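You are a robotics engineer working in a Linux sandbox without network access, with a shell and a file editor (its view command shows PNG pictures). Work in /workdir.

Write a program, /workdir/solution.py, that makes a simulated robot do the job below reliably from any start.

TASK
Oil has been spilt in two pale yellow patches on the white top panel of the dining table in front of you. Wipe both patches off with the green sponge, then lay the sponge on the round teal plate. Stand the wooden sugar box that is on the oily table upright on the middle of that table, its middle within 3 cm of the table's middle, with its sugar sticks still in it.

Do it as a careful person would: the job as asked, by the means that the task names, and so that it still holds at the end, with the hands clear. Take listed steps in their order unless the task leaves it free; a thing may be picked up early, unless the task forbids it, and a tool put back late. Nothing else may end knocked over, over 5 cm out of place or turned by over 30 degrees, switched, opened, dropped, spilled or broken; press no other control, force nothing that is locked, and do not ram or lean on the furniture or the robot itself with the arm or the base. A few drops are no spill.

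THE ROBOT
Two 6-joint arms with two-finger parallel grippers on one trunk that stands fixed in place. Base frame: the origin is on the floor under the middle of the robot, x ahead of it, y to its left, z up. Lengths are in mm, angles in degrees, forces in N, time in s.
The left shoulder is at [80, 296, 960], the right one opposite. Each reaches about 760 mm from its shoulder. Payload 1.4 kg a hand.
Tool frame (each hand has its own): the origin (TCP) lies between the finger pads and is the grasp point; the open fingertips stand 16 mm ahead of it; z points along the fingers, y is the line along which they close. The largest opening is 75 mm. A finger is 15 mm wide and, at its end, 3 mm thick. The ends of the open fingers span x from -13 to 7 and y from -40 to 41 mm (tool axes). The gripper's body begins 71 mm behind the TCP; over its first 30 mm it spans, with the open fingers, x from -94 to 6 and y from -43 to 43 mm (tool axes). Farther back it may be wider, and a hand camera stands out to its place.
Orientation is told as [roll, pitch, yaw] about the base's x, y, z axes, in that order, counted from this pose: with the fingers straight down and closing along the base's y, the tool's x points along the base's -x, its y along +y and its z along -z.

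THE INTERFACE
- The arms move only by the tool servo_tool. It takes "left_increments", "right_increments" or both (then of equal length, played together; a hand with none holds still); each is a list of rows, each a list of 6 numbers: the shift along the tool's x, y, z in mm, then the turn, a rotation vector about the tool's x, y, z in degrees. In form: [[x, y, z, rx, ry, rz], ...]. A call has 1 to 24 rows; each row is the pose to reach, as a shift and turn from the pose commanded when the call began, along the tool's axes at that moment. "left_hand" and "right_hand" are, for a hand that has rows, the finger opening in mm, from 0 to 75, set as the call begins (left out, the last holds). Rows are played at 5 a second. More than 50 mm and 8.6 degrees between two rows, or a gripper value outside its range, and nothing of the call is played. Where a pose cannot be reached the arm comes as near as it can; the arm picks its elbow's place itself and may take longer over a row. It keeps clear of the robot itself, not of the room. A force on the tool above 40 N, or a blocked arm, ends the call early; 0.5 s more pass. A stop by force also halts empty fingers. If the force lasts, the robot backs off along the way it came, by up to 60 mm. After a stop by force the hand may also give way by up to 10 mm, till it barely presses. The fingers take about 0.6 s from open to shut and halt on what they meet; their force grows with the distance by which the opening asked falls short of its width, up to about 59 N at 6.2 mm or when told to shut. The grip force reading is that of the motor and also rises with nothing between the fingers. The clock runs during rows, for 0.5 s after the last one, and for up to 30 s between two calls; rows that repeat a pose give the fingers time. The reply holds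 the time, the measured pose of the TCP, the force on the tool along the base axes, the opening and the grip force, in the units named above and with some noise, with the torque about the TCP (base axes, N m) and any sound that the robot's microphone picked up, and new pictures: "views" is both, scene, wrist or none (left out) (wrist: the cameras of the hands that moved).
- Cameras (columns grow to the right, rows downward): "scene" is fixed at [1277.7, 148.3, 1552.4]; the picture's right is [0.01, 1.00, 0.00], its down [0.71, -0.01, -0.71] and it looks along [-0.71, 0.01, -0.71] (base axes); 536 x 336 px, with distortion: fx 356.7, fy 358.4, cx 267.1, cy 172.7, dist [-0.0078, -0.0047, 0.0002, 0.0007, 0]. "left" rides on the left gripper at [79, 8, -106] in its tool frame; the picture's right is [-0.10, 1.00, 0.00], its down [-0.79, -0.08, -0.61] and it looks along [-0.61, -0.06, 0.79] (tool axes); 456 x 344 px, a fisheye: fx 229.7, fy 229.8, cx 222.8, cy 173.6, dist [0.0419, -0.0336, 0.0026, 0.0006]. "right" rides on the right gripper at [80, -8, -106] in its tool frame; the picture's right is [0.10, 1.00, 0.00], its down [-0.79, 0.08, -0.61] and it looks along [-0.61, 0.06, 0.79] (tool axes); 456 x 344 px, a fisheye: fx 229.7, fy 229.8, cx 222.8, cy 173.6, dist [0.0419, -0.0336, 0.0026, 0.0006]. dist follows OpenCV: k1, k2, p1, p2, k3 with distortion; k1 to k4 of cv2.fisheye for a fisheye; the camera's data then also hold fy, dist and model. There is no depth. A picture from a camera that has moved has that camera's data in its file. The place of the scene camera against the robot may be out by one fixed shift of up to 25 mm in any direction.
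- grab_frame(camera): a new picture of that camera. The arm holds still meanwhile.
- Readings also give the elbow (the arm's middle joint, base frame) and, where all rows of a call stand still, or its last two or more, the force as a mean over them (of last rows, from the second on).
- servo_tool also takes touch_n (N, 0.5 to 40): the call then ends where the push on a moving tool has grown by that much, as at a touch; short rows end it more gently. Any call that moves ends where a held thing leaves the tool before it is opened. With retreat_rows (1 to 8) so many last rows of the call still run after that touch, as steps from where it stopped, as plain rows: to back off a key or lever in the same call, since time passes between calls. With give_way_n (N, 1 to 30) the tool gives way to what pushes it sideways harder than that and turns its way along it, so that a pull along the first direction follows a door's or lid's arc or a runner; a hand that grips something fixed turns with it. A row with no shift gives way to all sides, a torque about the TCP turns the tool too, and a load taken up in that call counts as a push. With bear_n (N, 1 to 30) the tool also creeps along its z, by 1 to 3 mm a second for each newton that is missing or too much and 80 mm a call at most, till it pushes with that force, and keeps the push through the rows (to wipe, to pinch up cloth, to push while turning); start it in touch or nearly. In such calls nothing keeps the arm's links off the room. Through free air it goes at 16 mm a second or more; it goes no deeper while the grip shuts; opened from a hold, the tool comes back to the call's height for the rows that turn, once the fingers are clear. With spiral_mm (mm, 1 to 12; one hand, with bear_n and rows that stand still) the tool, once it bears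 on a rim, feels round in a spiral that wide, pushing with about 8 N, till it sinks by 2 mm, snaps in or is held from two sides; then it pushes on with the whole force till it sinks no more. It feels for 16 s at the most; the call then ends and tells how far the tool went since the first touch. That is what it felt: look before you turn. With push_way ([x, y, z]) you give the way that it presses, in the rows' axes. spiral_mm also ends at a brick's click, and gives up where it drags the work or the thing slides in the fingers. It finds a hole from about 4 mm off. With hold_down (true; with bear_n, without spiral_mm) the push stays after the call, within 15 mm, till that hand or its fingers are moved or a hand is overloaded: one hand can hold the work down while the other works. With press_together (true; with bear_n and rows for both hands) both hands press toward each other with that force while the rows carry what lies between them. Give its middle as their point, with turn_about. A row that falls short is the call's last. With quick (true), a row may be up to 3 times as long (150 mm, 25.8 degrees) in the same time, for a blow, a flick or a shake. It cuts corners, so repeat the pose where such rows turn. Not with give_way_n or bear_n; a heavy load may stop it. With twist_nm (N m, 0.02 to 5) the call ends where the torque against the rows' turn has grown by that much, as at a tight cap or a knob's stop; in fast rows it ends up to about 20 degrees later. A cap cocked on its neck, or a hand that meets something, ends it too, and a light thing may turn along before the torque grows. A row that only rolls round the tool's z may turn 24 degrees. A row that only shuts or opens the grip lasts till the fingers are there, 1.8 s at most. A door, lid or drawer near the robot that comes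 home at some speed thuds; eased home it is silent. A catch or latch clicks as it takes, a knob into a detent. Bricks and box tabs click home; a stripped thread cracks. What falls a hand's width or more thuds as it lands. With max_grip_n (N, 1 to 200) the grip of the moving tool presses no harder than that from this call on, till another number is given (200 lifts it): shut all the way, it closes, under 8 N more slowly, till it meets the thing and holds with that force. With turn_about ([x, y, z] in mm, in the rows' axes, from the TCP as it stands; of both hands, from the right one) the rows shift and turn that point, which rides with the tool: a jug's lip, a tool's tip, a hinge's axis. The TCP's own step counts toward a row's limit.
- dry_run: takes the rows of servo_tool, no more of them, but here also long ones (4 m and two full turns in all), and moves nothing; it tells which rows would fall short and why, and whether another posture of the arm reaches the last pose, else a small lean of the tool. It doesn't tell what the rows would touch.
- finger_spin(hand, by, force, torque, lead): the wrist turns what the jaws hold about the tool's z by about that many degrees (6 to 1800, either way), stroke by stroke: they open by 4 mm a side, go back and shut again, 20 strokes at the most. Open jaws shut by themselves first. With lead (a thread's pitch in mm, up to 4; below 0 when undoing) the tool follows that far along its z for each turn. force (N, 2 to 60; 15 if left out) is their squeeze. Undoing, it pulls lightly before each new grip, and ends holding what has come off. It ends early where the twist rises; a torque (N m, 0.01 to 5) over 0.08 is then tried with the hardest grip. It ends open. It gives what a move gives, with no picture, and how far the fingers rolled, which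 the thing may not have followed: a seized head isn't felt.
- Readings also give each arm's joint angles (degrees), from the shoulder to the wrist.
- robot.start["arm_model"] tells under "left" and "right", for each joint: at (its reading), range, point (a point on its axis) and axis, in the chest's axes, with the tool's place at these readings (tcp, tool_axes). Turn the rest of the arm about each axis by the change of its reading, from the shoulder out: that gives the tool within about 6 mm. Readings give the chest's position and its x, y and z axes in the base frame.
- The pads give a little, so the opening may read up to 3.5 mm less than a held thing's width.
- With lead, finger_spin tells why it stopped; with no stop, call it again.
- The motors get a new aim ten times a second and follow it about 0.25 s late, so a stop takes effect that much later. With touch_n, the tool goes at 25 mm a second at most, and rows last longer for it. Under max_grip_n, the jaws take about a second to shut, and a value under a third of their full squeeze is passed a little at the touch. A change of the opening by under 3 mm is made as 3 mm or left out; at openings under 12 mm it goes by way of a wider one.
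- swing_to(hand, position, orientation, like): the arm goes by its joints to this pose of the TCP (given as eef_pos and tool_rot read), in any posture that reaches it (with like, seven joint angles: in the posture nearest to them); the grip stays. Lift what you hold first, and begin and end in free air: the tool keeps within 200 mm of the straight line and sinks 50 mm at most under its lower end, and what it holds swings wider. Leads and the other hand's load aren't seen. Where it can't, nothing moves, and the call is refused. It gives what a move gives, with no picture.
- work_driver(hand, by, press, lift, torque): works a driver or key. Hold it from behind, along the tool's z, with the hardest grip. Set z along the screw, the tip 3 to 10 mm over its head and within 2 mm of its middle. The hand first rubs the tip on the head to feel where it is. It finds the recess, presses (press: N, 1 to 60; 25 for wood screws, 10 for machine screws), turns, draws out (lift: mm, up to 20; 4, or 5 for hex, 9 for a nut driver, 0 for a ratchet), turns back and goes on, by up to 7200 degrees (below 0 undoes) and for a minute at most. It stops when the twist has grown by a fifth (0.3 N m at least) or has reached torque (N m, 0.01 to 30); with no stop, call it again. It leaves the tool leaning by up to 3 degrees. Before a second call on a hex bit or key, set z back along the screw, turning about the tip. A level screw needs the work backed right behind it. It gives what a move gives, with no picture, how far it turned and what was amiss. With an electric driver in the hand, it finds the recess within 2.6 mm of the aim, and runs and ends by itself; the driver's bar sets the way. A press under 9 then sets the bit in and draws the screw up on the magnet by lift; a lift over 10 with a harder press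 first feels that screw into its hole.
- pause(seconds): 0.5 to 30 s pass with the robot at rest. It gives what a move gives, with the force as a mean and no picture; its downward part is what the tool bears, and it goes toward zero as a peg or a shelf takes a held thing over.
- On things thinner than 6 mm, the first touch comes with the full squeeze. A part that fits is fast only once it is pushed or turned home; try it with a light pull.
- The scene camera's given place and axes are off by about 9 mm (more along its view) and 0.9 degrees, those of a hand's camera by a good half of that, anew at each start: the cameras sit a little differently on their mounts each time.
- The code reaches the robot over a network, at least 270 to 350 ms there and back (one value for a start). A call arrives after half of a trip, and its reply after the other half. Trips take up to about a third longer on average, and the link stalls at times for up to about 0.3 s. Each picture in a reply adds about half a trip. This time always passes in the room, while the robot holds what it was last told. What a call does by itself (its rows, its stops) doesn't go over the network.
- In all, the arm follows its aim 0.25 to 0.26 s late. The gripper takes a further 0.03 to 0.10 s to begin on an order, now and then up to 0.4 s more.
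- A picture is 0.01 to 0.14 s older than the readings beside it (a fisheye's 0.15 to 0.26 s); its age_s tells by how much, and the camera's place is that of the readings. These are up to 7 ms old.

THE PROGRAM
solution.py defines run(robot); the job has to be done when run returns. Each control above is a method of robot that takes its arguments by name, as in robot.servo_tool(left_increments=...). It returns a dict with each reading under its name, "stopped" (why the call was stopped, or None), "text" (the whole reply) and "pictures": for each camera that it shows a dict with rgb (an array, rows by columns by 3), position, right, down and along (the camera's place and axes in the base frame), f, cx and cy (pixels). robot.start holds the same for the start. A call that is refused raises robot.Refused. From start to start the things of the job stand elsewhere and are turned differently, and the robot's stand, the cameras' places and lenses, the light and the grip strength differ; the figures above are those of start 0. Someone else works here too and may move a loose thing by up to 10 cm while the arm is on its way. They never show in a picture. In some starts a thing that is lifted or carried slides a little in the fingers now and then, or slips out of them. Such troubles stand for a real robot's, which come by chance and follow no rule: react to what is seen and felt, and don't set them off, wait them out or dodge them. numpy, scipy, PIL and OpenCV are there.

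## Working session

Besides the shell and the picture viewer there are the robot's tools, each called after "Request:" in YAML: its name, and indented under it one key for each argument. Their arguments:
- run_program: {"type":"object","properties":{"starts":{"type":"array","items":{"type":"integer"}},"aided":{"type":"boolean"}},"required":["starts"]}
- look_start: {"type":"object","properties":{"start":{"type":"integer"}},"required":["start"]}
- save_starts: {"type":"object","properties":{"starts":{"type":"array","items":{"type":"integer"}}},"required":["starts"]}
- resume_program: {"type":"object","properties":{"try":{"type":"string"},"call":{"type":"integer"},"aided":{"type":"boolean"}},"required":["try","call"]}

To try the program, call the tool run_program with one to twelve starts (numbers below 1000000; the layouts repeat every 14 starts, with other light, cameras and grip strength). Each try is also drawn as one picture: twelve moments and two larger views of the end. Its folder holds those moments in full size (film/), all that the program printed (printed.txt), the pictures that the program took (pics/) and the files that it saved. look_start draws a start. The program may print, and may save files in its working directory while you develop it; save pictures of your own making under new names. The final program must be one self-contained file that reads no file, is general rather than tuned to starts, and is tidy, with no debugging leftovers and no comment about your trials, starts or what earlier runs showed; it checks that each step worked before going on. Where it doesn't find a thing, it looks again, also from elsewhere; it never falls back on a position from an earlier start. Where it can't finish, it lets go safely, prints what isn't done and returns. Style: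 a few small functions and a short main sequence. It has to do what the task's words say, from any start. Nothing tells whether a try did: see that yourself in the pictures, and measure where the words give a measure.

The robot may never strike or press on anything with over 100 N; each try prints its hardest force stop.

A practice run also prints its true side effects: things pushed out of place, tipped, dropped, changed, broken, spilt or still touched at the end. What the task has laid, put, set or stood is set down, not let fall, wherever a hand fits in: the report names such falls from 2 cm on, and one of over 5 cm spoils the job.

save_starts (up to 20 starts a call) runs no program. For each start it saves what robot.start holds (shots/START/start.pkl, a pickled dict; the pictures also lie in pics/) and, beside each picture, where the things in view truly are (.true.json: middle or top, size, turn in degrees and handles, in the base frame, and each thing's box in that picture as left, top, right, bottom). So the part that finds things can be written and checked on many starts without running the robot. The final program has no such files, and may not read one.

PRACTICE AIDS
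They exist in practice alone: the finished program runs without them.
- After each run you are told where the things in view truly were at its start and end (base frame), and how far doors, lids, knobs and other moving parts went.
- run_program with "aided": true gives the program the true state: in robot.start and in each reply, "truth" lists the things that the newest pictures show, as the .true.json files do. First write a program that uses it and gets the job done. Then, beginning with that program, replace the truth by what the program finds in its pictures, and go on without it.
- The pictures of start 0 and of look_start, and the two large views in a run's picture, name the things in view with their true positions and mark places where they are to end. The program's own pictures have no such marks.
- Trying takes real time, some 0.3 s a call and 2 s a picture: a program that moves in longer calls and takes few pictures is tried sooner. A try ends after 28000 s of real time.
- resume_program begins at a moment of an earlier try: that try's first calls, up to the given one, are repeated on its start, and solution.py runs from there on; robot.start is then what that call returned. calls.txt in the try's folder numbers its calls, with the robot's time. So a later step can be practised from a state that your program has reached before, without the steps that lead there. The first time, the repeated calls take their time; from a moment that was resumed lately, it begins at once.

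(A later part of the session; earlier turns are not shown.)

```bash
cd /workdir; sed -n 370,760p dev/prog.py; cat dev/rec.py
```

```text
            wrist, camera = spot(pose, grip) + self.offset + (WRIST, CAMERA) @ tool_axes(0, -pitch, pose[3]).T
            if np.linalg.norm(wrist - self.shoulder) > STRETCH - slack or camera[0] < BEAM:
                return False
        return True

    def plan(self, name, pose, *wishes):
        """A grip on a thing and a lean of the hand that reach all poses of the earliest wish, or None."""
        hold = HOLDS[name]
        for way in hold.ways:
            for goals, slack, along, pitch in product(wishes, (28, 12), *way):
                grip = np.array([along, hold.across, hold.height])
                if self.reaches([pose, *goals], grip, pitch, slack):
                    return grip, pitch
        return None

    def play(self, rows, gap=None, **options):
        if gap is not None:
            options[self.side + "_hand"] = gap
        self.resting = False
        self.note(self.robot.servo_tool(**{self.side + "_increments": np.round(rows, 2).tolist()}, **options))
        stopped = self.reply["stopped"]
        if stopped:
            self.note(self.robot.pause(seconds=2))
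        if self.load and self.gap < HOLDS[self.load].gap[0]:
            name, self.load = self.load, None
            raise Setback(f"the {name} slipped out of the fingers")
        if stopped:
            raise Setback(stopped)

    def stand(self, rows, **options):
        self.play(np.zeros((rows, 6)), **options)

    def step(self, shift, spin=(0, 0, 0), pace=10, **options):
        """Shift and turn along the tool's axes, by so many mm a row."""
        count = np.clip(np.ceil(max(np.linalg.norm(shift) / pace, np.linalg.norm(spin) / 6)), 1, 24)
        self.play(np.linspace(0, np.r_[shift, spin], int(count) + 1)[1:], **options)

    def move(self, place, pitch, yaw, within=np.inf, pace=25, gap=None):
        """Go straight to a pose and return how far off it is. Soft joints fall short, so add what is left."""
        self.pitch, self.yaw, allowance = pitch, yaw, 30
        while True:
            spin = Rotation.from_matrix(self.axes.T @ tool_axes(0, -pitch, yaw)).as_rotvec(degrees=True)
            self.step(self.axes.T @ (place - self.place), spin, pace, gap=gap)
            off = np.linalg.norm(place - self.place)
            allowance -= max(off, 6)
            if off < within or allowance < 0 or "out of reach" in self.reply["text"]:
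                return off

    def rest(self):
        if not self.resting:
            self.move(self.shoulder * (1, 1.35, 1) + (210, 0, 20) - self.offset, 0, 0, pace=40, gap=75)
            self.resting = True

    def move_near(self, place, pitch, yaw):
        """Go as near to a high pose as the elbow stays bent: a stretched arm misreads forces."""
        wrist = place + self.offset + tool_axes(0, -pitch, yaw) @ WRIST - self.shoulder
        share = np.sqrt((STRETCH - 18) ** 2 - wrist[2] ** 2) / np.hypot(*wrist[:2])
        self.move(place - wrist * (1, 1, 0) * max(0, 1 - share), pitch, yaw, pace=30, gap=75)

    def overlook(self, point, short, height):
        """Bring the hand's camera over a point of the table."""
        pose = self.towards(point)
        distance = apart(pose + np.r_[self.offset, 0], self.shoulder)
        self.move_near(spot(pose, (max(-short, 260 - distance), 0, height)), 10, pose[3])

    def grasp(self, name, pose, grip, pitch):
        hold = HOLDS[name]
        self.opening = hold.opening
        for above, pace in ((HOVER * 0.7, 10), (HOVER * 0.5, 10), (HOVER * 0.15, 8), (0, 5)):
            camera = spot(pose, grip + above) + self.offset + tool_axes(0, -pitch, pose[3]) @ CAMERA
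            ahead = (max(0, BEAM - camera[0]), 0, 0)
            self.move(spot(pose, grip + above + ahead), pitch, pose[3], 3, pace, self.opening)
        along, across, height = self.place_on(pose) - grip
        if abs(along) > 20 or abs(across) > 7 or height > 7:
            raise Setback(f"the fingers do not get down round the {name}")
        self.stand(8, gap=0, max_grip_n=hold.force)
        if not hold.gap[0] < self.gap < hold.gap[1]:
            raise Setback(f"the fingers missed the {name}")
        along, _, height = self.place_on(pose)
        self.load, self.grip = name, np.array([along, grip[1], height + hold.sag])

    def load_pose(self):
        return np.r_[spot(np.r_[self.place, self.yaw], -self.grip)[:2], TOP, self.yaw]

    def bring(self, pose, height, pace=15, within=4):
        """Move the held thing to so much above a pose."""
        return self.move(spot(pose, self.grip) + UP * height, self.pitch, pose[3], within, pace)

    def touch_down(self, pose, height, force):
        """Lower the held thing till it bears on what is under it. Gives the options that keep up this press."""
        self.bring(np.r_[spot(pose, (-YIELD, 0, 0)), pose[3]], height + 2, 6, np.inf)
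        press = dict(bear_n=force, push_way=(self.axes.T @ -UP).round(3).tolist())
        self.stand(10, **press)
        return press

    def scrub(self, pose, ends):
        """Press the sponge on the table and draw it sideways to each of these distances from a pose."""
        axes, across = self.axes, turn(UP * pose[3])[:, 1]
        press = self.touch_down(self.load_pose(), 0, WIPE_FORCE)
        for end in ends:
            way = np.sign(end - self.place_on(pose)[1])
            for _ in range(3):
                left = end - self.place_on(pose)[1]
                if left * way > 4:
                    self.step(axes.T @ across * left, **press)
        while self.place[2] < TOP + self.grip[2] + 3:
            self.step(axes.T @ UP * 20)


# ---------------------------------------------------------------- the job

class Job:
    def __init__(self, robot):
        self.robot, self.map, self.patches, self.dirty = robot, None, [], None
        self.arms = self.left, self.right = Arm(robot, "left"), Arm(robot, "right")

    def look(self):
        picture = self.robot.grab_frame(camera="scene")["pictures"]["scene"]
        self.map = self.map or Map(picture)
        self.map.update(picture)

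    def sight(self, arm, names, least=0.55):
        """Look with a hand's camera and tie its arm to the map by these things. Gives the view and their poses."""
        arm.stand(1, views="both")
        self.map.update(arm.reply["pictures"]["scene"])
        view, known = arm.view(), self.map.things
        view.classify(self.map.table)
        found = {name: pose for name in names for score, pose in [view.find(name)] if score > least}
        errors = [pose - known[name] for name, pose in found.items() if name in known and apart(pose, known[name]) < 60]
        error = np.mean(errors or [np.zeros(4)], axis=0) * (1, 1, 1, 0)
        arm.offset, view.eye = arm.offset + error[:3], view.eye - error[:3]
        return view, {name: pose - error for name, pose in found.items()}

    def surveys(self, *points):
        """Views by a free hand's camera: over these points, then over each quarter of the table."""
        quarters = spot(self.map.table, [(x, y, 0) for x in (-170, 120) for y in (-160, 160)])
        for point in (*points, *quarters):
            arm = min((arm for arm in self.arms if not arm.load), key=lambda arm: apart(point, arm.shoulder))
            self.clear(arm)
            arm.overlook(point, 90, 210)
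            view = self.sight(arm, [name for name in self.map.things if name in self.map.seen - {self.right.load}])[0]
            arm.rest()
            yield view

    def clear(self, keep=None):
        """Take the empty hands out of the way."""
        for arm in self.arms:
            if arm is not keep and not arm.load:
                arm.rest()

    def locate(self, name):
        """Where a thing is now. If the scene camera misses it, the hands' cameras seek it and then look closer."""
        self.look()
        known = self.map.things
        if name in self.map.seen:
            return known[name]
        for view in self.surveys(*[known.pop(name)] if name in known else []):
            score, pose = view.find(name)
            if name not in self.map.seen and score > 0.15:
                score, pose = next(self.surveys(pose)).find(name)
            if name in self.map.seen or score > 0.45:
                return known.setdefault(name, pose)
        raise Setback(f"the {name} is nowhere to be seen")

    def approach(self, arm, name):
        """Find a thing with the hand's camera, from one place after another till the fingertips show as well."""
        self.clear(arm)
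        pose = None
        for short in (80, 130, 30):
            arm.overlook(self.map.things[name], short, 150)
            pose = self.sight(arm, [name])[1].get(name, pose)
            if pose is not None and arm.mounts:
                break
        if pose is None:
            raise Setback(f"the hand's camera does not find the {name}")
        return arm.aligned(pose)

    def pick_up(self, arm, name, *wishes):
        """Grip a thing so that the arm can bring it to all poses of the first wish that allows it; else False."""
        self.map.things[name] = rough = self.approach(arm, name)
        plan = arm.plan(name, rough, *wishes)
        if plan is None:
            return False
        grip, pitch = plan
        arm.move(spot(rough, grip + HOVER), pitch, rough[3], 6)
        pose = arm.aligned(self.sight(arm, [name], 0.65)[1].get(name, self.map.things[name]))
        if apart(pose, rough) > 20 or abs(pose[3] - rough[3]) > 15:
            raise Setback(f"the {name} has moved")
        arm.grasp(name, pose, grip, pitch)
        return True

    def carry(self, arm, goal):
        """Bring the held thing over a goal, just high enough to clear what stands on the way."""
        start = arm.load_pose()
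        height = LIFT + self.map.in_the_way(arm.load, [start, goal], 10)
        arm.bring(start, height, 8)
        if arm.bring(goal, height) > 20:
            raise Setback(f"the {arm.load} does not get to its place")

    def release(self, arm):
        """Open and rise. A sponge that clings to a finger looms large: set it down again and step aside."""
        arm.load = None
        arm.stand(6, gap=arm.opening)
        low = np.r_[arm.place, arm.yaw]
        lying = corners("sponge", np.r_[low[:2], TOP, low[3]])
        for aside in (6, -6, 6, -6):
            arm.move(spot(np.r_[arm.place, arm.yaw], HOVER), arm.pitch, arm.yaw, pace=10)
            view = self.sight(arm, [])[0]
            if (view.masks["sponge"] & view.covered_by(lying, 30)).sum() < 1.2 * view.covered_by(lying).sum():
                break
            for across in (0, aside):
                arm.move(spot(low, (0, across, 0)), arm.pitch, arm.yaw, 3, 8)
        arm.move_near(arm.place + UP * 70, arm.pitch, arm.yaw)

    def put_down(self, arm, pose, height=0):
        name = arm.load
        arm.touch_down(pose, height, 1.5)
        self.release(arm)
        self.map.things.pop(name, None)

    def pass_sponge(self, arm):
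        """Set the sponge on a free spot in front of the robot, where either hand can grip it as it needs."""
        spots = [np.array([430.0, y, TOP, 0.0]) for y in (-30, -70, -110, 10, -150, 50)]
        goal = min(spots, key=lambda pose: self.map.in_the_way("sponge", [pose], 35))
        if not arm.load and not self.pick_up(arm, "sponge", [goal]):
            raise Setback("the sponge is out of reach")
        self.carry(arm, goal)
        self.put_down(arm, goal)
        arm.rest()

    def nearer_arm(self, name):
        pose = self.locate(name)
        return min(self.arms, key=lambda arm: apart(pose, arm.shoulder))

    def wipe(self, patch):
        arm = self.right
        pose = arm.towards(patch)

        def beside(side):
            return np.r_[spot(pose, (-YIELD, side, 0)), pose[3]]

        right, left = (next((sign * swing for swing in (32, 22)
                             if not self.map.in_the_way("sponge", [beside(sign * swing)], 12)), sign * 12)
                       for sign in (-1, 1))
        self.carry(arm, beside(right))
        arm.scrub(pose, (left, right, left, right, 0))

    def find_patches(self):
        """The two oil patches, from the scene camera or else from the hands' cameras."""
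        self.look()
        for name in THINGS:
            if name not in self.map.things:
                self.locate(name)
        patches, views = self.map.find_oil(40)[:2], self.surveys()
        while len(patches) < 2 and (view := next(views, None)):
            patches += [p for p in view.find_oil(self.map.things, 150) if all(apart(p, old) > 60 for old in patches)]
        if not patches:
            raise Setback("no oil is to be seen")
        return patches

    def oil_gone(self):
        if self.dirty is None:
            self.patches = self.find_patches()
            self.dirty = list(self.patches)
        elif not self.dirty:
            view = next(self.surveys(np.mean(self.patches, axis=0)))
            spots = self.map.find_oil(9) + view.find_oil(self.map.things, 12)
            near = [[s for s in spots if apart(s, patch) < 50] for patch in self.patches]
            self.dirty = [spots[0] for spots in near if spots]
        return not self.dirty

    def wipe_oil(self):
        arm = self.right
        self.dirty.sort(key=lambda patch: -apart(patch, arm.shoulder))
        if not arm.load:
            self.locate("sponge")
            poses = [arm.towards(patch) for patch in self.patches]
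            plate = [arm.towards(self.map.things["plate"])] if "plate" in self.map.things else []
            if not self.pick_up(arm, "sponge", poses + plate, poses):
                return self.pass_sponge(self.nearer_arm("sponge"))
        while self.dirty:
            self.look()
            self.wipe(self.dirty[0])
            self.dirty.pop(0)
        self.carry(arm, arm.towards(min(self.patches, key=lambda patch: patch[0]) - (0, 140)))

    def sponge_laid(self):
        return not self.right.load and apart(self.locate("plate"), self.locate("sponge")) < 35

    def lay_sponge(self):
        arm, plate = self.right, self.locate("plate")
        if arm.load and not arm.reaches([arm.towards(plate)], arm.grip, arm.pitch):
            return self.pass_sponge(arm)
        if not arm.load:
            sponge = self.locate("sponge")
            arm = next((a for a in self.arms if a.plan("sponge", a.aligned(sponge), [a.towards(plate)])), None)
            if arm is None or not self.pick_up(arm, "sponge", [arm.towards(plate)]):
                return self.pass_sponge(self.nearer_arm("sponge"))
        for _ in range(3):
            goal = arm.towards(self.map.things["plate"])
            self.carry(arm, goal)
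            self.look()
            if apart(goal, self.map.things["plate"]) < 20:
                break
        self.put_down(arm, goal, PLATE_WELL)
        arm.rest()

    def box_centred(self):
        return apart(self.locate("box"), self.map.table) < 18

    def centre_box(self):
        if not self.pick_up(self.left, "box", [self.map.table]):
            raise Setback("the box is out of reach")
        self.carry(self.left, self.map.table)
        self.put_down(self.left, self.map.table)
        self.left.rest()

    def let_go(self):
        """Set down what the hands hold, where it is, and take them away."""
        for arm in self.arms * 2:
            try:
                if arm.load:
                    self.put_down(arm, arm.load_pose())
                elif arm.place[2] < TOP + 130:
                    self.release(arm)
                arm.rest()
            except (Setback, self.robot.Refused) as trouble:
                print("Setback in letting go:", trouble)

    def achieve(self, done, act, tries=6):
        """Act until the check is passed."""
        for left in range(tries, -1, -1):
            try:
                if done():
                    return True
                if left:
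                    act()
            except (Setback, self.robot.Refused) as trouble:
                print("Setback:", trouble)
                self.let_go()
        return False


def run(robot):
    job = Job(robot)
    wiped = job.achieve(job.oil_gone, job.wipe_oil)
    laid = job.achieve(job.sponge_laid, job.lay_sponge)
    centred = job.achieve(job.box_centred, job.centre_box)
    laid = laid and job.achieve(job.sponge_laid, job.lay_sponge)
    job.let_go()
    for done, task in ((wiped, "wipe the oil off"), (laid, "lay the sponge on the plate"),
                       (centred, "stand the box in the middle")):
        if not done:
            print("Not done:", task)


# ---------------------------------------------------------------- recorder (development only)
import pickle as _pickle, traceback as _tb
np.set_printoptions(suppress=True, linewidth=170)
_run, _find, _oil, _play, _view, _upd, _sight = run, View.find, View.find_oil, Arm.play, Arm.view, Map.update, Job.sight
_LOG = []
_LEVEL = 0


def _f(self, name):
    score, pose = _find(self, name)
    if any(self.doubt):
        print(f"    [{len(_LOG) - 1}] wrist {name} {None if pose is None else pose.round(1)} score {score:.2f}")
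    else:
        self._txt = getattr(self, "_txt", "") + f" {name} {None if pose is None else pose[[0, 1, 3]].round().astype(int)} {score:.2f}"
    return score, pose


def _o(self, *a):
    r = _oil(self, *a)
    print("    oil", "wrist" if any(self.doubt) else "scene", [p.round() for p in r])
    return r


def _p(self, rows, gap=None, **o):
    try:
        _play(self, rows, gap, **o)
    finally:
        r, s = self.reply, self.side
        extra = [l for l in r["text"].split("\n") if not l.startswith(("left_", "right_", "clock", "chest", "right joints", "left joints", "truth"))]
        o.pop("push_way", None)
        print(f"  {len(_LOG) - 1} t{r['clock']} {s[0]} n{len(rows)} {self.place.round(1)} {r[s + '_tool_rot']} F{r[s + '_contact_force']} gap {self.gap} {r[s + '_grip_force']}N", gap if gap is not None else "", o or "", [e[:250] for e in extra] or "")


def _v(self):
    n = len(self.mounts)
    v = _view(self)
    if len(self.mounts) > n:
        print("    mount", self.side, self.mounts[-1].round(1))
    return v


def _u(self, picture):
    _upd(self, picture)
    print(f"    [{len(_LOG) - 1}] scene", getattr(self.view, "_txt", ""), "table", self.table[[0, 1, 3]].round(1), "WASHED" * int(self.view.washed_out))


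def _s(self, arm, *a):
    r = _sight(self, arm, *a)
    print("    offset", arm.side, arm.offset.round(1), "clip", round((r[0].rgb[r[0].top].max(axis=1) > 251).mean(), 2))
    if not a[0]:
        lying = corners("sponge", np.r_[spot(np.r_[arm.place, arm.yaw], -HOVER)[:2], TOP, arm.yaw])
        print("    loom", round((r[0].masks["sponge"] & r[0].covered_by(lying, 30)).sum() / max(1, r[0].covered_by(lying).sum()), 2))
    return r


def _named(cls, name):
    inner = getattr(cls, name)

    def outer(self, *a, **k):
        print("##", name, *[x for x in a if isinstance(x, str)])
        r = inner(self, *a, **k)
        if r is not None:
            print("##", name, "->", r)
        return r
    setattr(cls, name, outer)


View.find, View.find_oil, Arm.play, Arm.view, Map.update, Job.sight = _f, _o, _p, _v, _u, _s
for _n in ("oil_gone", "wipe_oil", "wipe", "sponge_laid", "lay_sponge", "pass_sponge", "box_centred", "centre_box", "let_go", "put_down", "release", "locate"):
    _named(Job, _n)


class _Rec:
    def __init__(self, robot):
        self._r, self.start, self.Refused = robot, robot.start, robot.Refused
        _LOG.append(("start", {}, robot.start))

    def __getattr__(self, name):
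        def call(**kw):
            reply = getattr(self._r, name)(**kw)
            if _LEVEL and "scene" in reply.get("pictures", {}):
                P = reply["pictures"]["scene"]
                if not hasattr(_Rec, "g"):
                    m = Map(P); m.update(P)
                    _Rec.g = _LEVEL / np.median(P["rgb"][m.view.top][:, 1])
                P["rgb"] = np.clip(P["rgb"] * _Rec.g, 0, 255).astype(np.uint8)
            _LOG.append((name, kw, reply))
            if reply.get("stopped"):
                print("STOPPED", reply["stopped"], reply["text"][:900])
            return reply
        return call


def run(robot):
    _LOG.clear()
    try:
        _run(_Rec(robot))
    except Exception:
        print(_tb.format_exc())
    finally:
        _pickle.dump(_LOG, open("log.pkl", "wb"))
        print(" " * 2600 + "end")
```

```bash
cd /workdir; cat dev/prog.py dev/rec.py > solution.py; cp dev/prog.py dev/prog_v4.py; cat dev/jumps.py dev/ends.py dev/rv.py; python3 -c "
for s in range(300,314): print(s, s%14)"
```

```text
from rv import *
import sys
for run in sys.argv[1:]:
    run=run.rstrip('/').split('/')[-1]; L=log(run); last={}; out=[]; rel={}
    for i,(n,k,r) in enumerate(L):
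        if 'left_eef_pos' not in r or not r.get('truth'): continue
        for t in r['truth']:
            nm=t['name']
            if nm not in ('sponge','teal plate','wooden sugar box','espresso cup'): continue
            c=np.array(t['centre']); held=None
            for s in ('left','right'):
                d=c-r[s+'_eef_pos']
                if r[s+'_finger_gap']<(60 if nm=='sponge' else 15) and np.linalg.norm(d)<(45 if nm=='sponge' else 100) and nm in('sponge','wooden sugar box'): held=(s,d)
            if held:
                if nm in rel and abs(held[1][2]-rel[nm])>7 and 'bear_n' not in k: out.append(f"{i}:slide {nm[-6:]} {held[1][2]-rel[nm]:.0f} z{c[2]:.0f} gap{r[held[0]+'_finger_gap']}"); rel[nm]=held[1][2]
                rel.setdefault(nm,held[1][2]-(3 if nm=='sponge' else 0))
            else:
                if nm in last and np.linalg.norm(c-last[nm])>(12 if nm in rel else 3): out.append(f"{i}:MOVED {nm[-6:]}{last[nm].astype(int).tolist()}>{c.astype(int).tolist()}")
                rel.pop(nm,None)
            last[nm]=c
    print(run,*out)
from geo import *
import sys,glob
ims=[]
for r in sys.argv[1:]:
    f=sorted(glob.glob(r+'/pics/*_scene.png'))[-1]; im=cv2.imread(f); im=cv2.resize(im[80:,40:500],None,fx=1.4,fy=1.4,interpolation=cv2.INTER_CUBIC)
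    cv2.putText(im,r.split('/')[-1],(5,20),0,0.7,(0,0,255),2); ims.append(im)
tile(ims,'/workdir/dev/z.png',3)
from geo import *
import prog
COL={'sponge':(0,255,0),'plate':(255,255,0),'box':(0,128,255),'mug':(255,0,0),'oil':(0,255,255)}
def log(run): return pickle.load(open(f'/workdir/runs/{run}/log.pkl','rb'))
def table_of(run):
    s=int(run.split('start')[1])%14; return np.r_[truth(s)['first dining table']['top'],0]
def wrist(L,i,table):
    n,k,r=L[i]; side=[c for c in r['pictures'] if c!='scene'][0]
    t=np.array(r[side+'_eef_pos']); R=rpy(*r[side+'_tool_rot']); ms=[]
    for n2,k2,r2 in L[:i+1]:
        if side in r2.get('pictures',{}) and r2.get(side+'_finger_gap',0)>74 and n2!='start':
            m=prog.View(r2['pictures'][side]).mount_error(np.array(r2[side+'_eef_pos']),rpy(*r2[side+'_tool_rot']))
            if m is not None: ms.append(m); break
    v=prog.View(r['pictures'][side]); v.eye=v.eye+R@np.median(ms or [np.zeros(3)],axis=0); v.lever,v.doubt=t-v.eye,(4,2.5,2.5)
    for b in prog.gripper_parts(r[side+'_finger_gap']): v.hidden|=v.covered_by(b@R.T+t)
    v.classify(table); v.raw=r['pictures'][side]['rgb'][:,:,::-1].copy(); return v
def show(v,things={},masks=True):
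    im=v.rgb[:,:,::-1].clip(0,255).astype(np.uint8).copy()
    if masks:
        for k,c in COL.items():
            if k in v.masks: m=v.masks[k]&~v.hidden; im[m]=(im[m]*.4+np.array(c)*.6).astype(np.uint8)
    for k,p in things.items():
        if p is None: continue
        m=v.covered_by(prog.corners(k,p)); im[m&~prog.morph(m,cv2.MORPH_ERODE,3)]=(0,0,255)
    m=v.hidden; im[m&~prog.morph(m,cv2.MORPH_ERODE,3)]=(255,0,255)
    return im
300 6
301 7
302 8
303 9
304 10
305 11
306 12
307 13
308 0
309 1
310 2
311 3
312 4
313 5
```

Request:
run_program:
  starts: [300,301,302,303,304,305,306,307,308,309,310,311]
  aided: true

```text
start 300: the program ran to its end; ended at 205 s after 113 calls; force stops 0; side effects: none; picture: runs/037_start300/film.png
truly, at the start (base frame, mm): sponge middle [400.0, -200.0, 766.0]; teal plate middle [313.0, 165.0, 758.0], turned 66.0 degrees; wooden sugar box middle [537.0, 142.0, 777.0], turned 0.0 degrees; first dining table top [555.0, -10.0, 750.0], turned 0.0 degrees; sugar stick middle [537.0, 117.0, 759.0], turned 0.0 degrees; sugar stick middle [537.0, 142.0, 759.0], turned 0.0 degrees; sugar stick middle [537.0, 167.0, 759.0], turned 0.0 degrees
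truly, at the end (base frame, mm): sponge middle [305.0, 152.0, 772.0]; teal plate middle [313.0, 165.0, 758.0], turned 66.0 degrees; wooden sugar box middle [553.0, -2.0, 777.0], turned -7.0 degrees; first dining table top [555.0, -10.0, 750.0], turned 0.0 degrees
                                                                                                                                                                                                                                                                                                                                                                                                                                                                                                                                                                                                                                                                                                                                                                                                                                                                                                                                                                                                                                                                                                                                                                                                                                                                                                                                                                                                                                                                                                                                                                                                                                                                                                                                                                                                                                                                                                                                                                                                                                                                                                                                                                                                                     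                                                                                                                                                                                                                                                                                                                                                                           end

start 301: the program ran to its end; ended at 188 s after 108 calls; force stops 0; side effects: none; picture: runs/037_start301/film.png
truly, at the start (base frame, mm): sponge middle [400.0, -150.0, 766.0]; teal plate middle [358.0, 162.0, 758.0], turned 86.0 degrees; wooden sugar box middle [659.0, 166.0, 777.0], turned 0.0 degrees; first dining table top [555.0, 40.0, 750.0], turned 0.0 degrees; sugar stick middle [659.0, 166.0, 759.0], turned 0.0 degrees; sugar stick middle [659.0, 191.0, 759.0], turned 0.0 degrees; sugar stick middle [659.0, 141.0, 759.0], turned 0.0 degrees
truly, at the end (base frame, mm): sponge middle [356.0, 158.0, 772.0]; teal plate middle [358.0, 162.0, 758.0], turned 86.0 degrees; wooden sugar box middle [551.0, 42.0, 777.0], turned 0.0 degrees; first dining table top [555.0, 40.0, 750.0], turned 0.0 degrees
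                                                                                                                                                                                                                                                                                                                                                                                                                                                                                                                                                                                                                                                                                                                                                                                                                                                                                                                                                                                                                                                                                                                                                                                                                                                                                                                                                                                                                                                                                                                                                                                                                                                                                                                                                                                                                                                                                                                                                                                                                                                                                                                                                                                                                                                                                                                                                                                                                                                                                                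                                                                                                end

start 302: the program ran to its end; ended at 195 s after 108 calls; force stops 0; side effects: none; picture: runs/037_start302/film.png
truly, at the start (base frame, mm): sponge middle [450.0, -100.0, 766.0]; teal plate middle [371.0, 236.0, 758.0], turned 155.0 degrees; wooden sugar box middle [661.0, 245.0, 777.0], turned 0.0 degrees; first dining table top [605.0, 90.0, 750.0], turned 0.0 degrees; sugar stick middle [661.0, 220.0, 759.0], turned 0.0 degrees; sugar stick middle [661.0, 245.0, 759.0], turned 0.0 degrees; sugar stick middle [661.0, 270.0, 759.0], turned 0.0 degrees
truly, at the end (base frame, mm): sponge middle [371.0, 240.0, 772.0]; teal plate middle [371.0, 236.0, 758.0], turned 155.0 degrees; wooden sugar box middle [606.0, 88.0, 777.0], turned 0.0 degrees; first dining table top [605.0, 90.0, 750.0], turned 0.0 degrees
                                                                                                                                                                                                                                                                                                                                                                                                                                                                                                                                                                                                                                                                                                                                                                                                                                                                                                                                                                                                                                                                                                                                                                                                                                                                                                                                                                                                                                                                                           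                                                                                                                                                                                                                                                                                                                                                                                                                                                                                                                                                                                                                                                                                                                                                                                                                                                                                                                                                                                                                                                                                                     end

start 303: the program ran to its end; ended at 184 s after 105 calls; force stops 0; side effects: none; picture: runs/037_start303/film.png
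truly, at the start (base frame, mm): sponge middle [450.0, -150.0, 766.0]; teal plate middle [374.0, 184.0, 758.0], turned -111.0 degrees; wooden sugar box middle [618.0, 128.0, 777.0], turned 0.0 degrees; first dining table top [605.0, 40.0, 750.0], turned 0.0 degrees; sugar stick middle [618.0, 128.0, 759.0], turned 0.0 degrees; sugar stick middle [618.0, 153.0, 759.0], turned 0.0 degrees; sugar stick middle [618.0, 103.0, 759.0], turned 0.0 degrees
truly, at the end (base frame, mm): sponge middle [378.0, 184.0, 772.0]; teal plate middle [374.0, 184.0, 758.0], turned -111.0 degrees; wooden sugar box middle [598.0, 40.0, 777.0], turned 3.0 degrees; first dining table top [605.0, 40.0, 750.0], turned 0.0 degrees
                                                                                                                                                                                                                                                                                                                                                                                                                                                                                                                                                                                                                                                                                                                                                                                                                                                                                                                                                                                                                                                                                                                                                                                                                                                                                                                                                                                                                                                                                                                                                                                                                                                                                                                                            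                                                                                                                                                                                                                                                                                                                                                                                                                                                                                                                                                                                                                                                                                                                                                                                                                                                    end

start 304: the program ran to its end; ended at 268 s after 151 calls; force stops 0; side effects: none; picture: runs/037_start304/film.png
truly, at the start (base frame, mm): sponge middle [450.0, -150.0, 766.0]; teal plate middle [345.0, 287.0, 758.0], turned -107.0 degrees; wooden sugar box middle [626.0, 212.0, 777.0], turned 0.0 degrees; first dining table top [605.0, 40.0, 750.0], turned 0.0 degrees; sugar stick middle [626.0, 212.0, 759.0], turned 0.0 degrees; sugar stick middle [626.0, 237.0, 759.0], turned 0.0 degrees; sugar stick middle [626.0, 187.0, 759.0], turned 0.0 degrees
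truly, at the end (base frame, mm): sponge middle [353.0, 285.0, 772.0]; teal plate middle [345.0, 287.0, 758.0], turned -107.0 degrees; wooden sugar box middle [601.0, 36.0, 777.0], turned -1.0 degrees; first dining table top [605.0, 40.0, 750.0], turned 0.0 degrees
                                                                                                                                                                                                                                                                                                                                                                                                                                                                                                                                                                                                                                                                                                                                                                                                                                                                                                                                                                                                                                                                                                                                                                                                                                                                                                                                                                                                                                                                                                                                                                                                                                                                                                                                                                                                                                                                                                                                                                                                                                                                                                                                                                                                                    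                                                                                                                                                                                                                                                                                                                                                                            end

start 305: the program ran to its end; ended at 248 s after 137 calls; force stops 0; side effects: none; picture: runs/037_start305/film.png
truly, at the start (base frame, mm): sponge middle [388.0, -77.0, 766.0]; teal plate middle [395.0, 261.0, 758.0], turned -14.0 degrees; wooden sugar box middle [674.0, 167.0, 777.0], turned 0.0 degrees; first dining table top [655.0, 40.0, 750.0], turned 0.0 degrees; sugar stick middle [674.0, 192.0, 759.0], turned 0.0 degrees; sugar stick middle [674.0, 167.0, 759.0], turned 0.0 degrees; sugar stick middle [674.0, 142.0, 759.0], turned 0.0 degrees
truly, at the end (base frame, mm): sponge middle [394.0, 247.0, 772.0]; teal plate middle [395.0, 261.0, 758.0], turned -14.0 degrees; wooden sugar box middle [654.0, 43.0, 777.0], turned -1.0 degrees; first dining table top [655.0, 40.0, 750.0], turned 0.0 degrees
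                                                                                                                                                                                                                                                                                                                                                                                                                                                                                                                                                                                                                                                                                                                                                                                                                                                                                                                                                                                                                                                                                                                                                                                                                                                                                                                                                                                                                                                                                                                                                                                                                                                                                                                                                                                                                                                                                                                                                                                                                                                                                                                                                                                                                                                                                                                                                                                                                                                                                                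                                                                                                end

start 306: the program ran to its end; ended at 232 s after 122 calls; force stops 0; side effects: none; picture: runs/037_start306/film.png
truly, at the start (base frame, mm): sponge middle [450.0, -150.0, 766.0]; teal plate middle [398.0, 176.0, 758.0], turned 92.0 degrees; wooden sugar box middle [640.0, 180.0, 777.0], turned 0.0 degrees; first dining table top [605.0, 40.0, 750.0], turned 0.0 degrees; sugar stick middle [640.0, 180.0, 759.0], turned 0.0 degrees; sugar stick middle [640.0, 155.0, 759.0], turned 0.0 degrees; sugar stick middle [640.0, 205.0, 759.0], turned 0.0 degrees
truly, at the end (base frame, mm): sponge middle [392.0, 178.0, 772.0]; teal plate middle [398.0, 176.0, 758.0], turned 92.0 degrees; wooden sugar box middle [607.0, 49.0, 777.0], turned 2.0 degrees; first dining table top [605.0, 40.0, 750.0], turned 0.0 degrees
                                                                                                                                                                                                                                                                                                                                                                                                                                                                                                                                                                                                                                                                                                                                                                                                                                                                                                                                                                                                                                                                                                                                                                                                                                                                                                                                                                                                                                                                                             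                                                                                                                                                                                                                                                                                                                                                                                                                                                                                                                                                                                                                                                                                                                                                                                                                                                                                                                                                                                                                                                                                                   end

start 307: the program ran to its end; ended at 240 s after 137 calls; force stops 0; side effects: none; picture: runs/037_start307/film.png
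truly, at the start (base frame, mm): sponge middle [450.0, -100.0, 766.0]; teal plate middle [372.0, 305.0, 758.0], turned -157.0 degrees; wooden sugar box middle [660.0, 293.0, 777.0], turned 0.0 degrees; first dining table top [605.0, 90.0, 750.0], turned 0.0 degrees
truly, at the end (base frame, mm): sponge middle [366.0, 293.0, 772.0]; teal plate middle [372.0, 305.0, 758.0], turned -157.0 degrees; wooden sugar box middle [604.0, 94.0, 777.0], turned -3.0 degrees; first dining table top [605.0, 90.0, 750.0], turned 0.0 degrees
                                                                                                                                                                                                                                                                                                                                                                                                                                                                                                                                                                                                                                                                                                                                                                                                                                                                                                                                                                                                                                                                                                                                                                                                                                                                                                                                                                                                                                                                                                                                                                                                                                                                                                                                                                                                                                                                                                                                     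                                                                                                                                                                                                                                                                                                                                                                                                                                                                                                                                                                                                                                                           end

start 308: the program ran to its end; ended at 229 s after 130 calls; force stops 0; side effects: none; picture: runs/037_start308/film.png
truly, at the start (base frame, mm): sponge middle [334.0, -64.0, 766.0]; teal plate middle [377.0, 308.0, 758.0], turned 15.0 degrees; wooden sugar box middle [615.0, 223.0, 777.0], turned 0.0 degrees; first dining table top [605.0, 90.0, 750.0], turned 0.0 degrees; sugar stick middle [615.0, 248.0, 759.0], turned 0.0 degrees; sugar stick middle [615.0, 223.0, 759.0], turned 0.0 degrees; sugar stick middle [615.0, 198.0, 759.0], turned 0.0 degrees
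truly, at the end (base frame, mm): sponge middle [374.0, 301.0, 772.0]; teal plate middle [377.0, 308.0, 758.0], turned 15.0 degrees; wooden sugar box middle [604.0, 93.0, 777.0], turned -1.0 degrees; first dining table top [605.0, 90.0, 750.0], turned 0.0 degrees
                                                                                                                                                                                                                                                                                                                                                                                                                                                                                                                                                                                                                                                                                                                                                                                                                                                                                                                                                                                                                                                                                                                                                                                                                                                                                                                                                                                                                                                                                                                                                                                                                                                                                                                                                                                                                                                                                                                                                                                                                                                                                                                                                                                                                      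                                                                                                                                                                                                                                                                                                                                                                          end

start 309: the program ran to its end; ended at 193 s after 103 calls; force stops 0; side effects: none; picture: runs/037_start309/film.png
truly, at the start (base frame, mm): sponge middle [450.0, -150.0, 766.0]; teal plate middle [355.0, 168.0, 758.0], turned 19.0 degrees; wooden sugar box middle [606.0, 164.0, 777.0], turned 0.0 degrees; first dining table top [605.0, 40.0, 750.0], turned 0.0 degrees; sugar stick middle [606.0, 164.0, 759.0], turned 0.0 degrees; sugar stick middle [606.0, 189.0, 759.0], turned 0.0 degrees; sugar stick middle [606.0, 139.0, 759.0], turned 0.0 degrees
truly, at the end (base frame, mm): sponge middle [360.0, 168.0, 772.0]; teal plate middle [355.0, 168.0, 758.0], turned 19.0 degrees; wooden sugar box middle [601.0, 45.0, 777.0], turned -1.0 degrees; first dining table top [605.0, 40.0, 750.0], turned 0.0 degrees
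                                                                                                                                                                                                                                                                                                                                                                                                                                                                                                                                                                                                                                                                                                                                                                                                                                                                                                                                                                                                                                                                                                                                                                                                                                                                                                                                                                                                                                                                                                                                                                                                                                                                                                                                                                                                                                                                                                                                                                                                                                                                                                                                                                                                                                                                                                                                                                                                                                                                                                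                                                                                                end

start 310: the program ran to its end; ended at 243 s after 131 calls; force stops 0; side effects: none; picture: runs/037_start310/film.png
truly, at the start (base frame, mm): sponge middle [459.0, -67.0, 766.0]; teal plate middle [375.0, 323.0, 758.0], turned 72.0 degrees; wooden sugar box middle [712.0, 183.0, 777.0], turned 0.0 degrees; first dining table top [605.0, 90.0, 750.0], turned 0.0 degrees; sugar stick middle [712.0, 208.0, 759.0], turned 0.0 degrees; sugar stick middle [712.0, 183.0, 759.0], turned 0.0 degrees; sugar stick middle [712.0, 158.0, 759.0], turned 0.0 degrees
truly, at the end (base frame, mm): sponge middle [370.0, 316.0, 772.0]; teal plate middle [375.0, 323.0, 758.0], turned 72.0 degrees; wooden sugar box middle [613.0, 87.0, 777.0], turned -1.0 degrees; first dining table top [605.0, 90.0, 750.0], turned 0.0 degrees
                                                                                                                                                                                                                                                                                                                                                                                                                                                                                                                                                                                                                                                                                                                                                                                                                                                                                                                                                                                                                                                                                                                                                                                                                                                                                                                                                                                                                                                                                             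                                                                                                                                                                                                                                                                                                                                                                                                                                                                                                                                                                                                                                                                                                                                                                                                                                                                                                                                                                                                                                                                                                   end

start 311: the program ran to its end; ended at 201 s after 116 calls; force stops 0; side effects: none; picture: runs/037_start311/film.png
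truly, at the start (base frame, mm): sponge middle [500.0, -150.0, 766.0]; teal plate middle [406.0, 141.0, 758.0], turned -93.0 degrees; wooden sugar box middle [679.0, 273.0, 777.0], turned 0.0 degrees; first dining table top [655.0, 40.0, 750.0], turned 0.0 degrees; sugar stick middle [679.0, 248.0, 759.0], turned 0.0 degrees; sugar stick middle [679.0, 273.0, 759.0], turned 0.0 degrees; sugar stick middle [679.0, 298.0, 759.0], turned 0.0 degrees
truly, at the end (base frame, mm): sponge middle [413.0, 145.0, 772.0]; teal plate middle [406.0, 141.0, 758.0], turned -94.0 degrees; wooden sugar box middle [660.0, 34.0, 777.0], turned 1.0 degrees; first dining table top [655.0, 40.0, 750.0], turned 0.0 degrees
                                                                                                                                                                                                                                                                                                                                                                                                                                                                                                                                                                                                                                                                                                                                                                                                                                                                                                                                                                                                                                                                                                                                                                                                                                                                                                                                                                                                                                                                                                                                                                                                                                                                                                                                              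                                                                                                                                                                                                                                                                                                                                                                                                                                                                                                                                                                                                                                                                                                                                                                                                                                                  end
```

```bash
cd /workdir/dev; export OMP_NUM_THREADS=1 OPENBLAS_NUM_THREADS=1; python3 jumps.py ../runs/037*; grep -H -E "Setback|Not done|Traceback|STOPPED" ../runs/037*/printed.txt | cut -c1-200; python3 ends.py ../runs/037*; cat resid.py
```

```text
037_start300
037_start301
037_start302 97:slide ar box -14 z778 gap5.6
037_start303
037_start304 19:slide sponge -10 z771 gap8.4 90:MOVED sponge[445, -33, 766]>[410, -11, 766]
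037_start305
037_start306 39:slide sponge -11 z771 gap10.5
037_start307
037_start308
037_start309
037_start310
037_start311
../runs/037_start304/printed.txt:Setback: the sponge slipped out of the fingers
../runs/037_start306/printed.txt:Setback: the sponge slipped out of the fingers
from rv import *
import sys,re
ims=[]
for run in sys.argv[1:]:
    run=run.rstrip('/').split('/')[-1]; L=log(run); tb=table_of(run)
    txt=open(f'/workdir/runs/{run}/printed.txt').read()
    i=int(re.findall(r'\[(\d+)\] scene',txt[:txt.index('## oil_gone -> True')])[-1])
    v=wrist(L,i,tb); side=[c for c in L[i][2]['pictures'] if c!='scene'][0]
    r,g,b=v.against_top(); X,Y=np.meshgrid(np.arange(-230,80,1.),np.arange(-200,30,1.),indexing='ij')
    uv=project(L[i][2]['pictures'][side],np.dstack([X+tb[0],Y+tb[1],X*0+750]),v.axes,v.eye).astype(np.float32)
    y=np.clip(128+(g-b)*1200,0,255).astype(np.uint8)
    a=cv2.remap(v.raw,uv[...,0],uv[...,1],cv2.INTER_CUBIC); c=cv2.cvtColor(cv2.remap(y,uv[...,0],uv[...,1],cv2.INTER_LINEAR),cv2.COLOR_GRAY2BGR)
    for im in (a,c):
        for p in ((-160,-62),(-8,-110)): cv2.circle(im,(p[1]+200,p[0]+230),45,(0,0,255),1)
    cv2.putText(a,run,(5,20),0,0.6,(0,0,255),2); ims.append(np.hstack([a,c]))
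tile(ims,'/workdir/dev/z.png',4)
```

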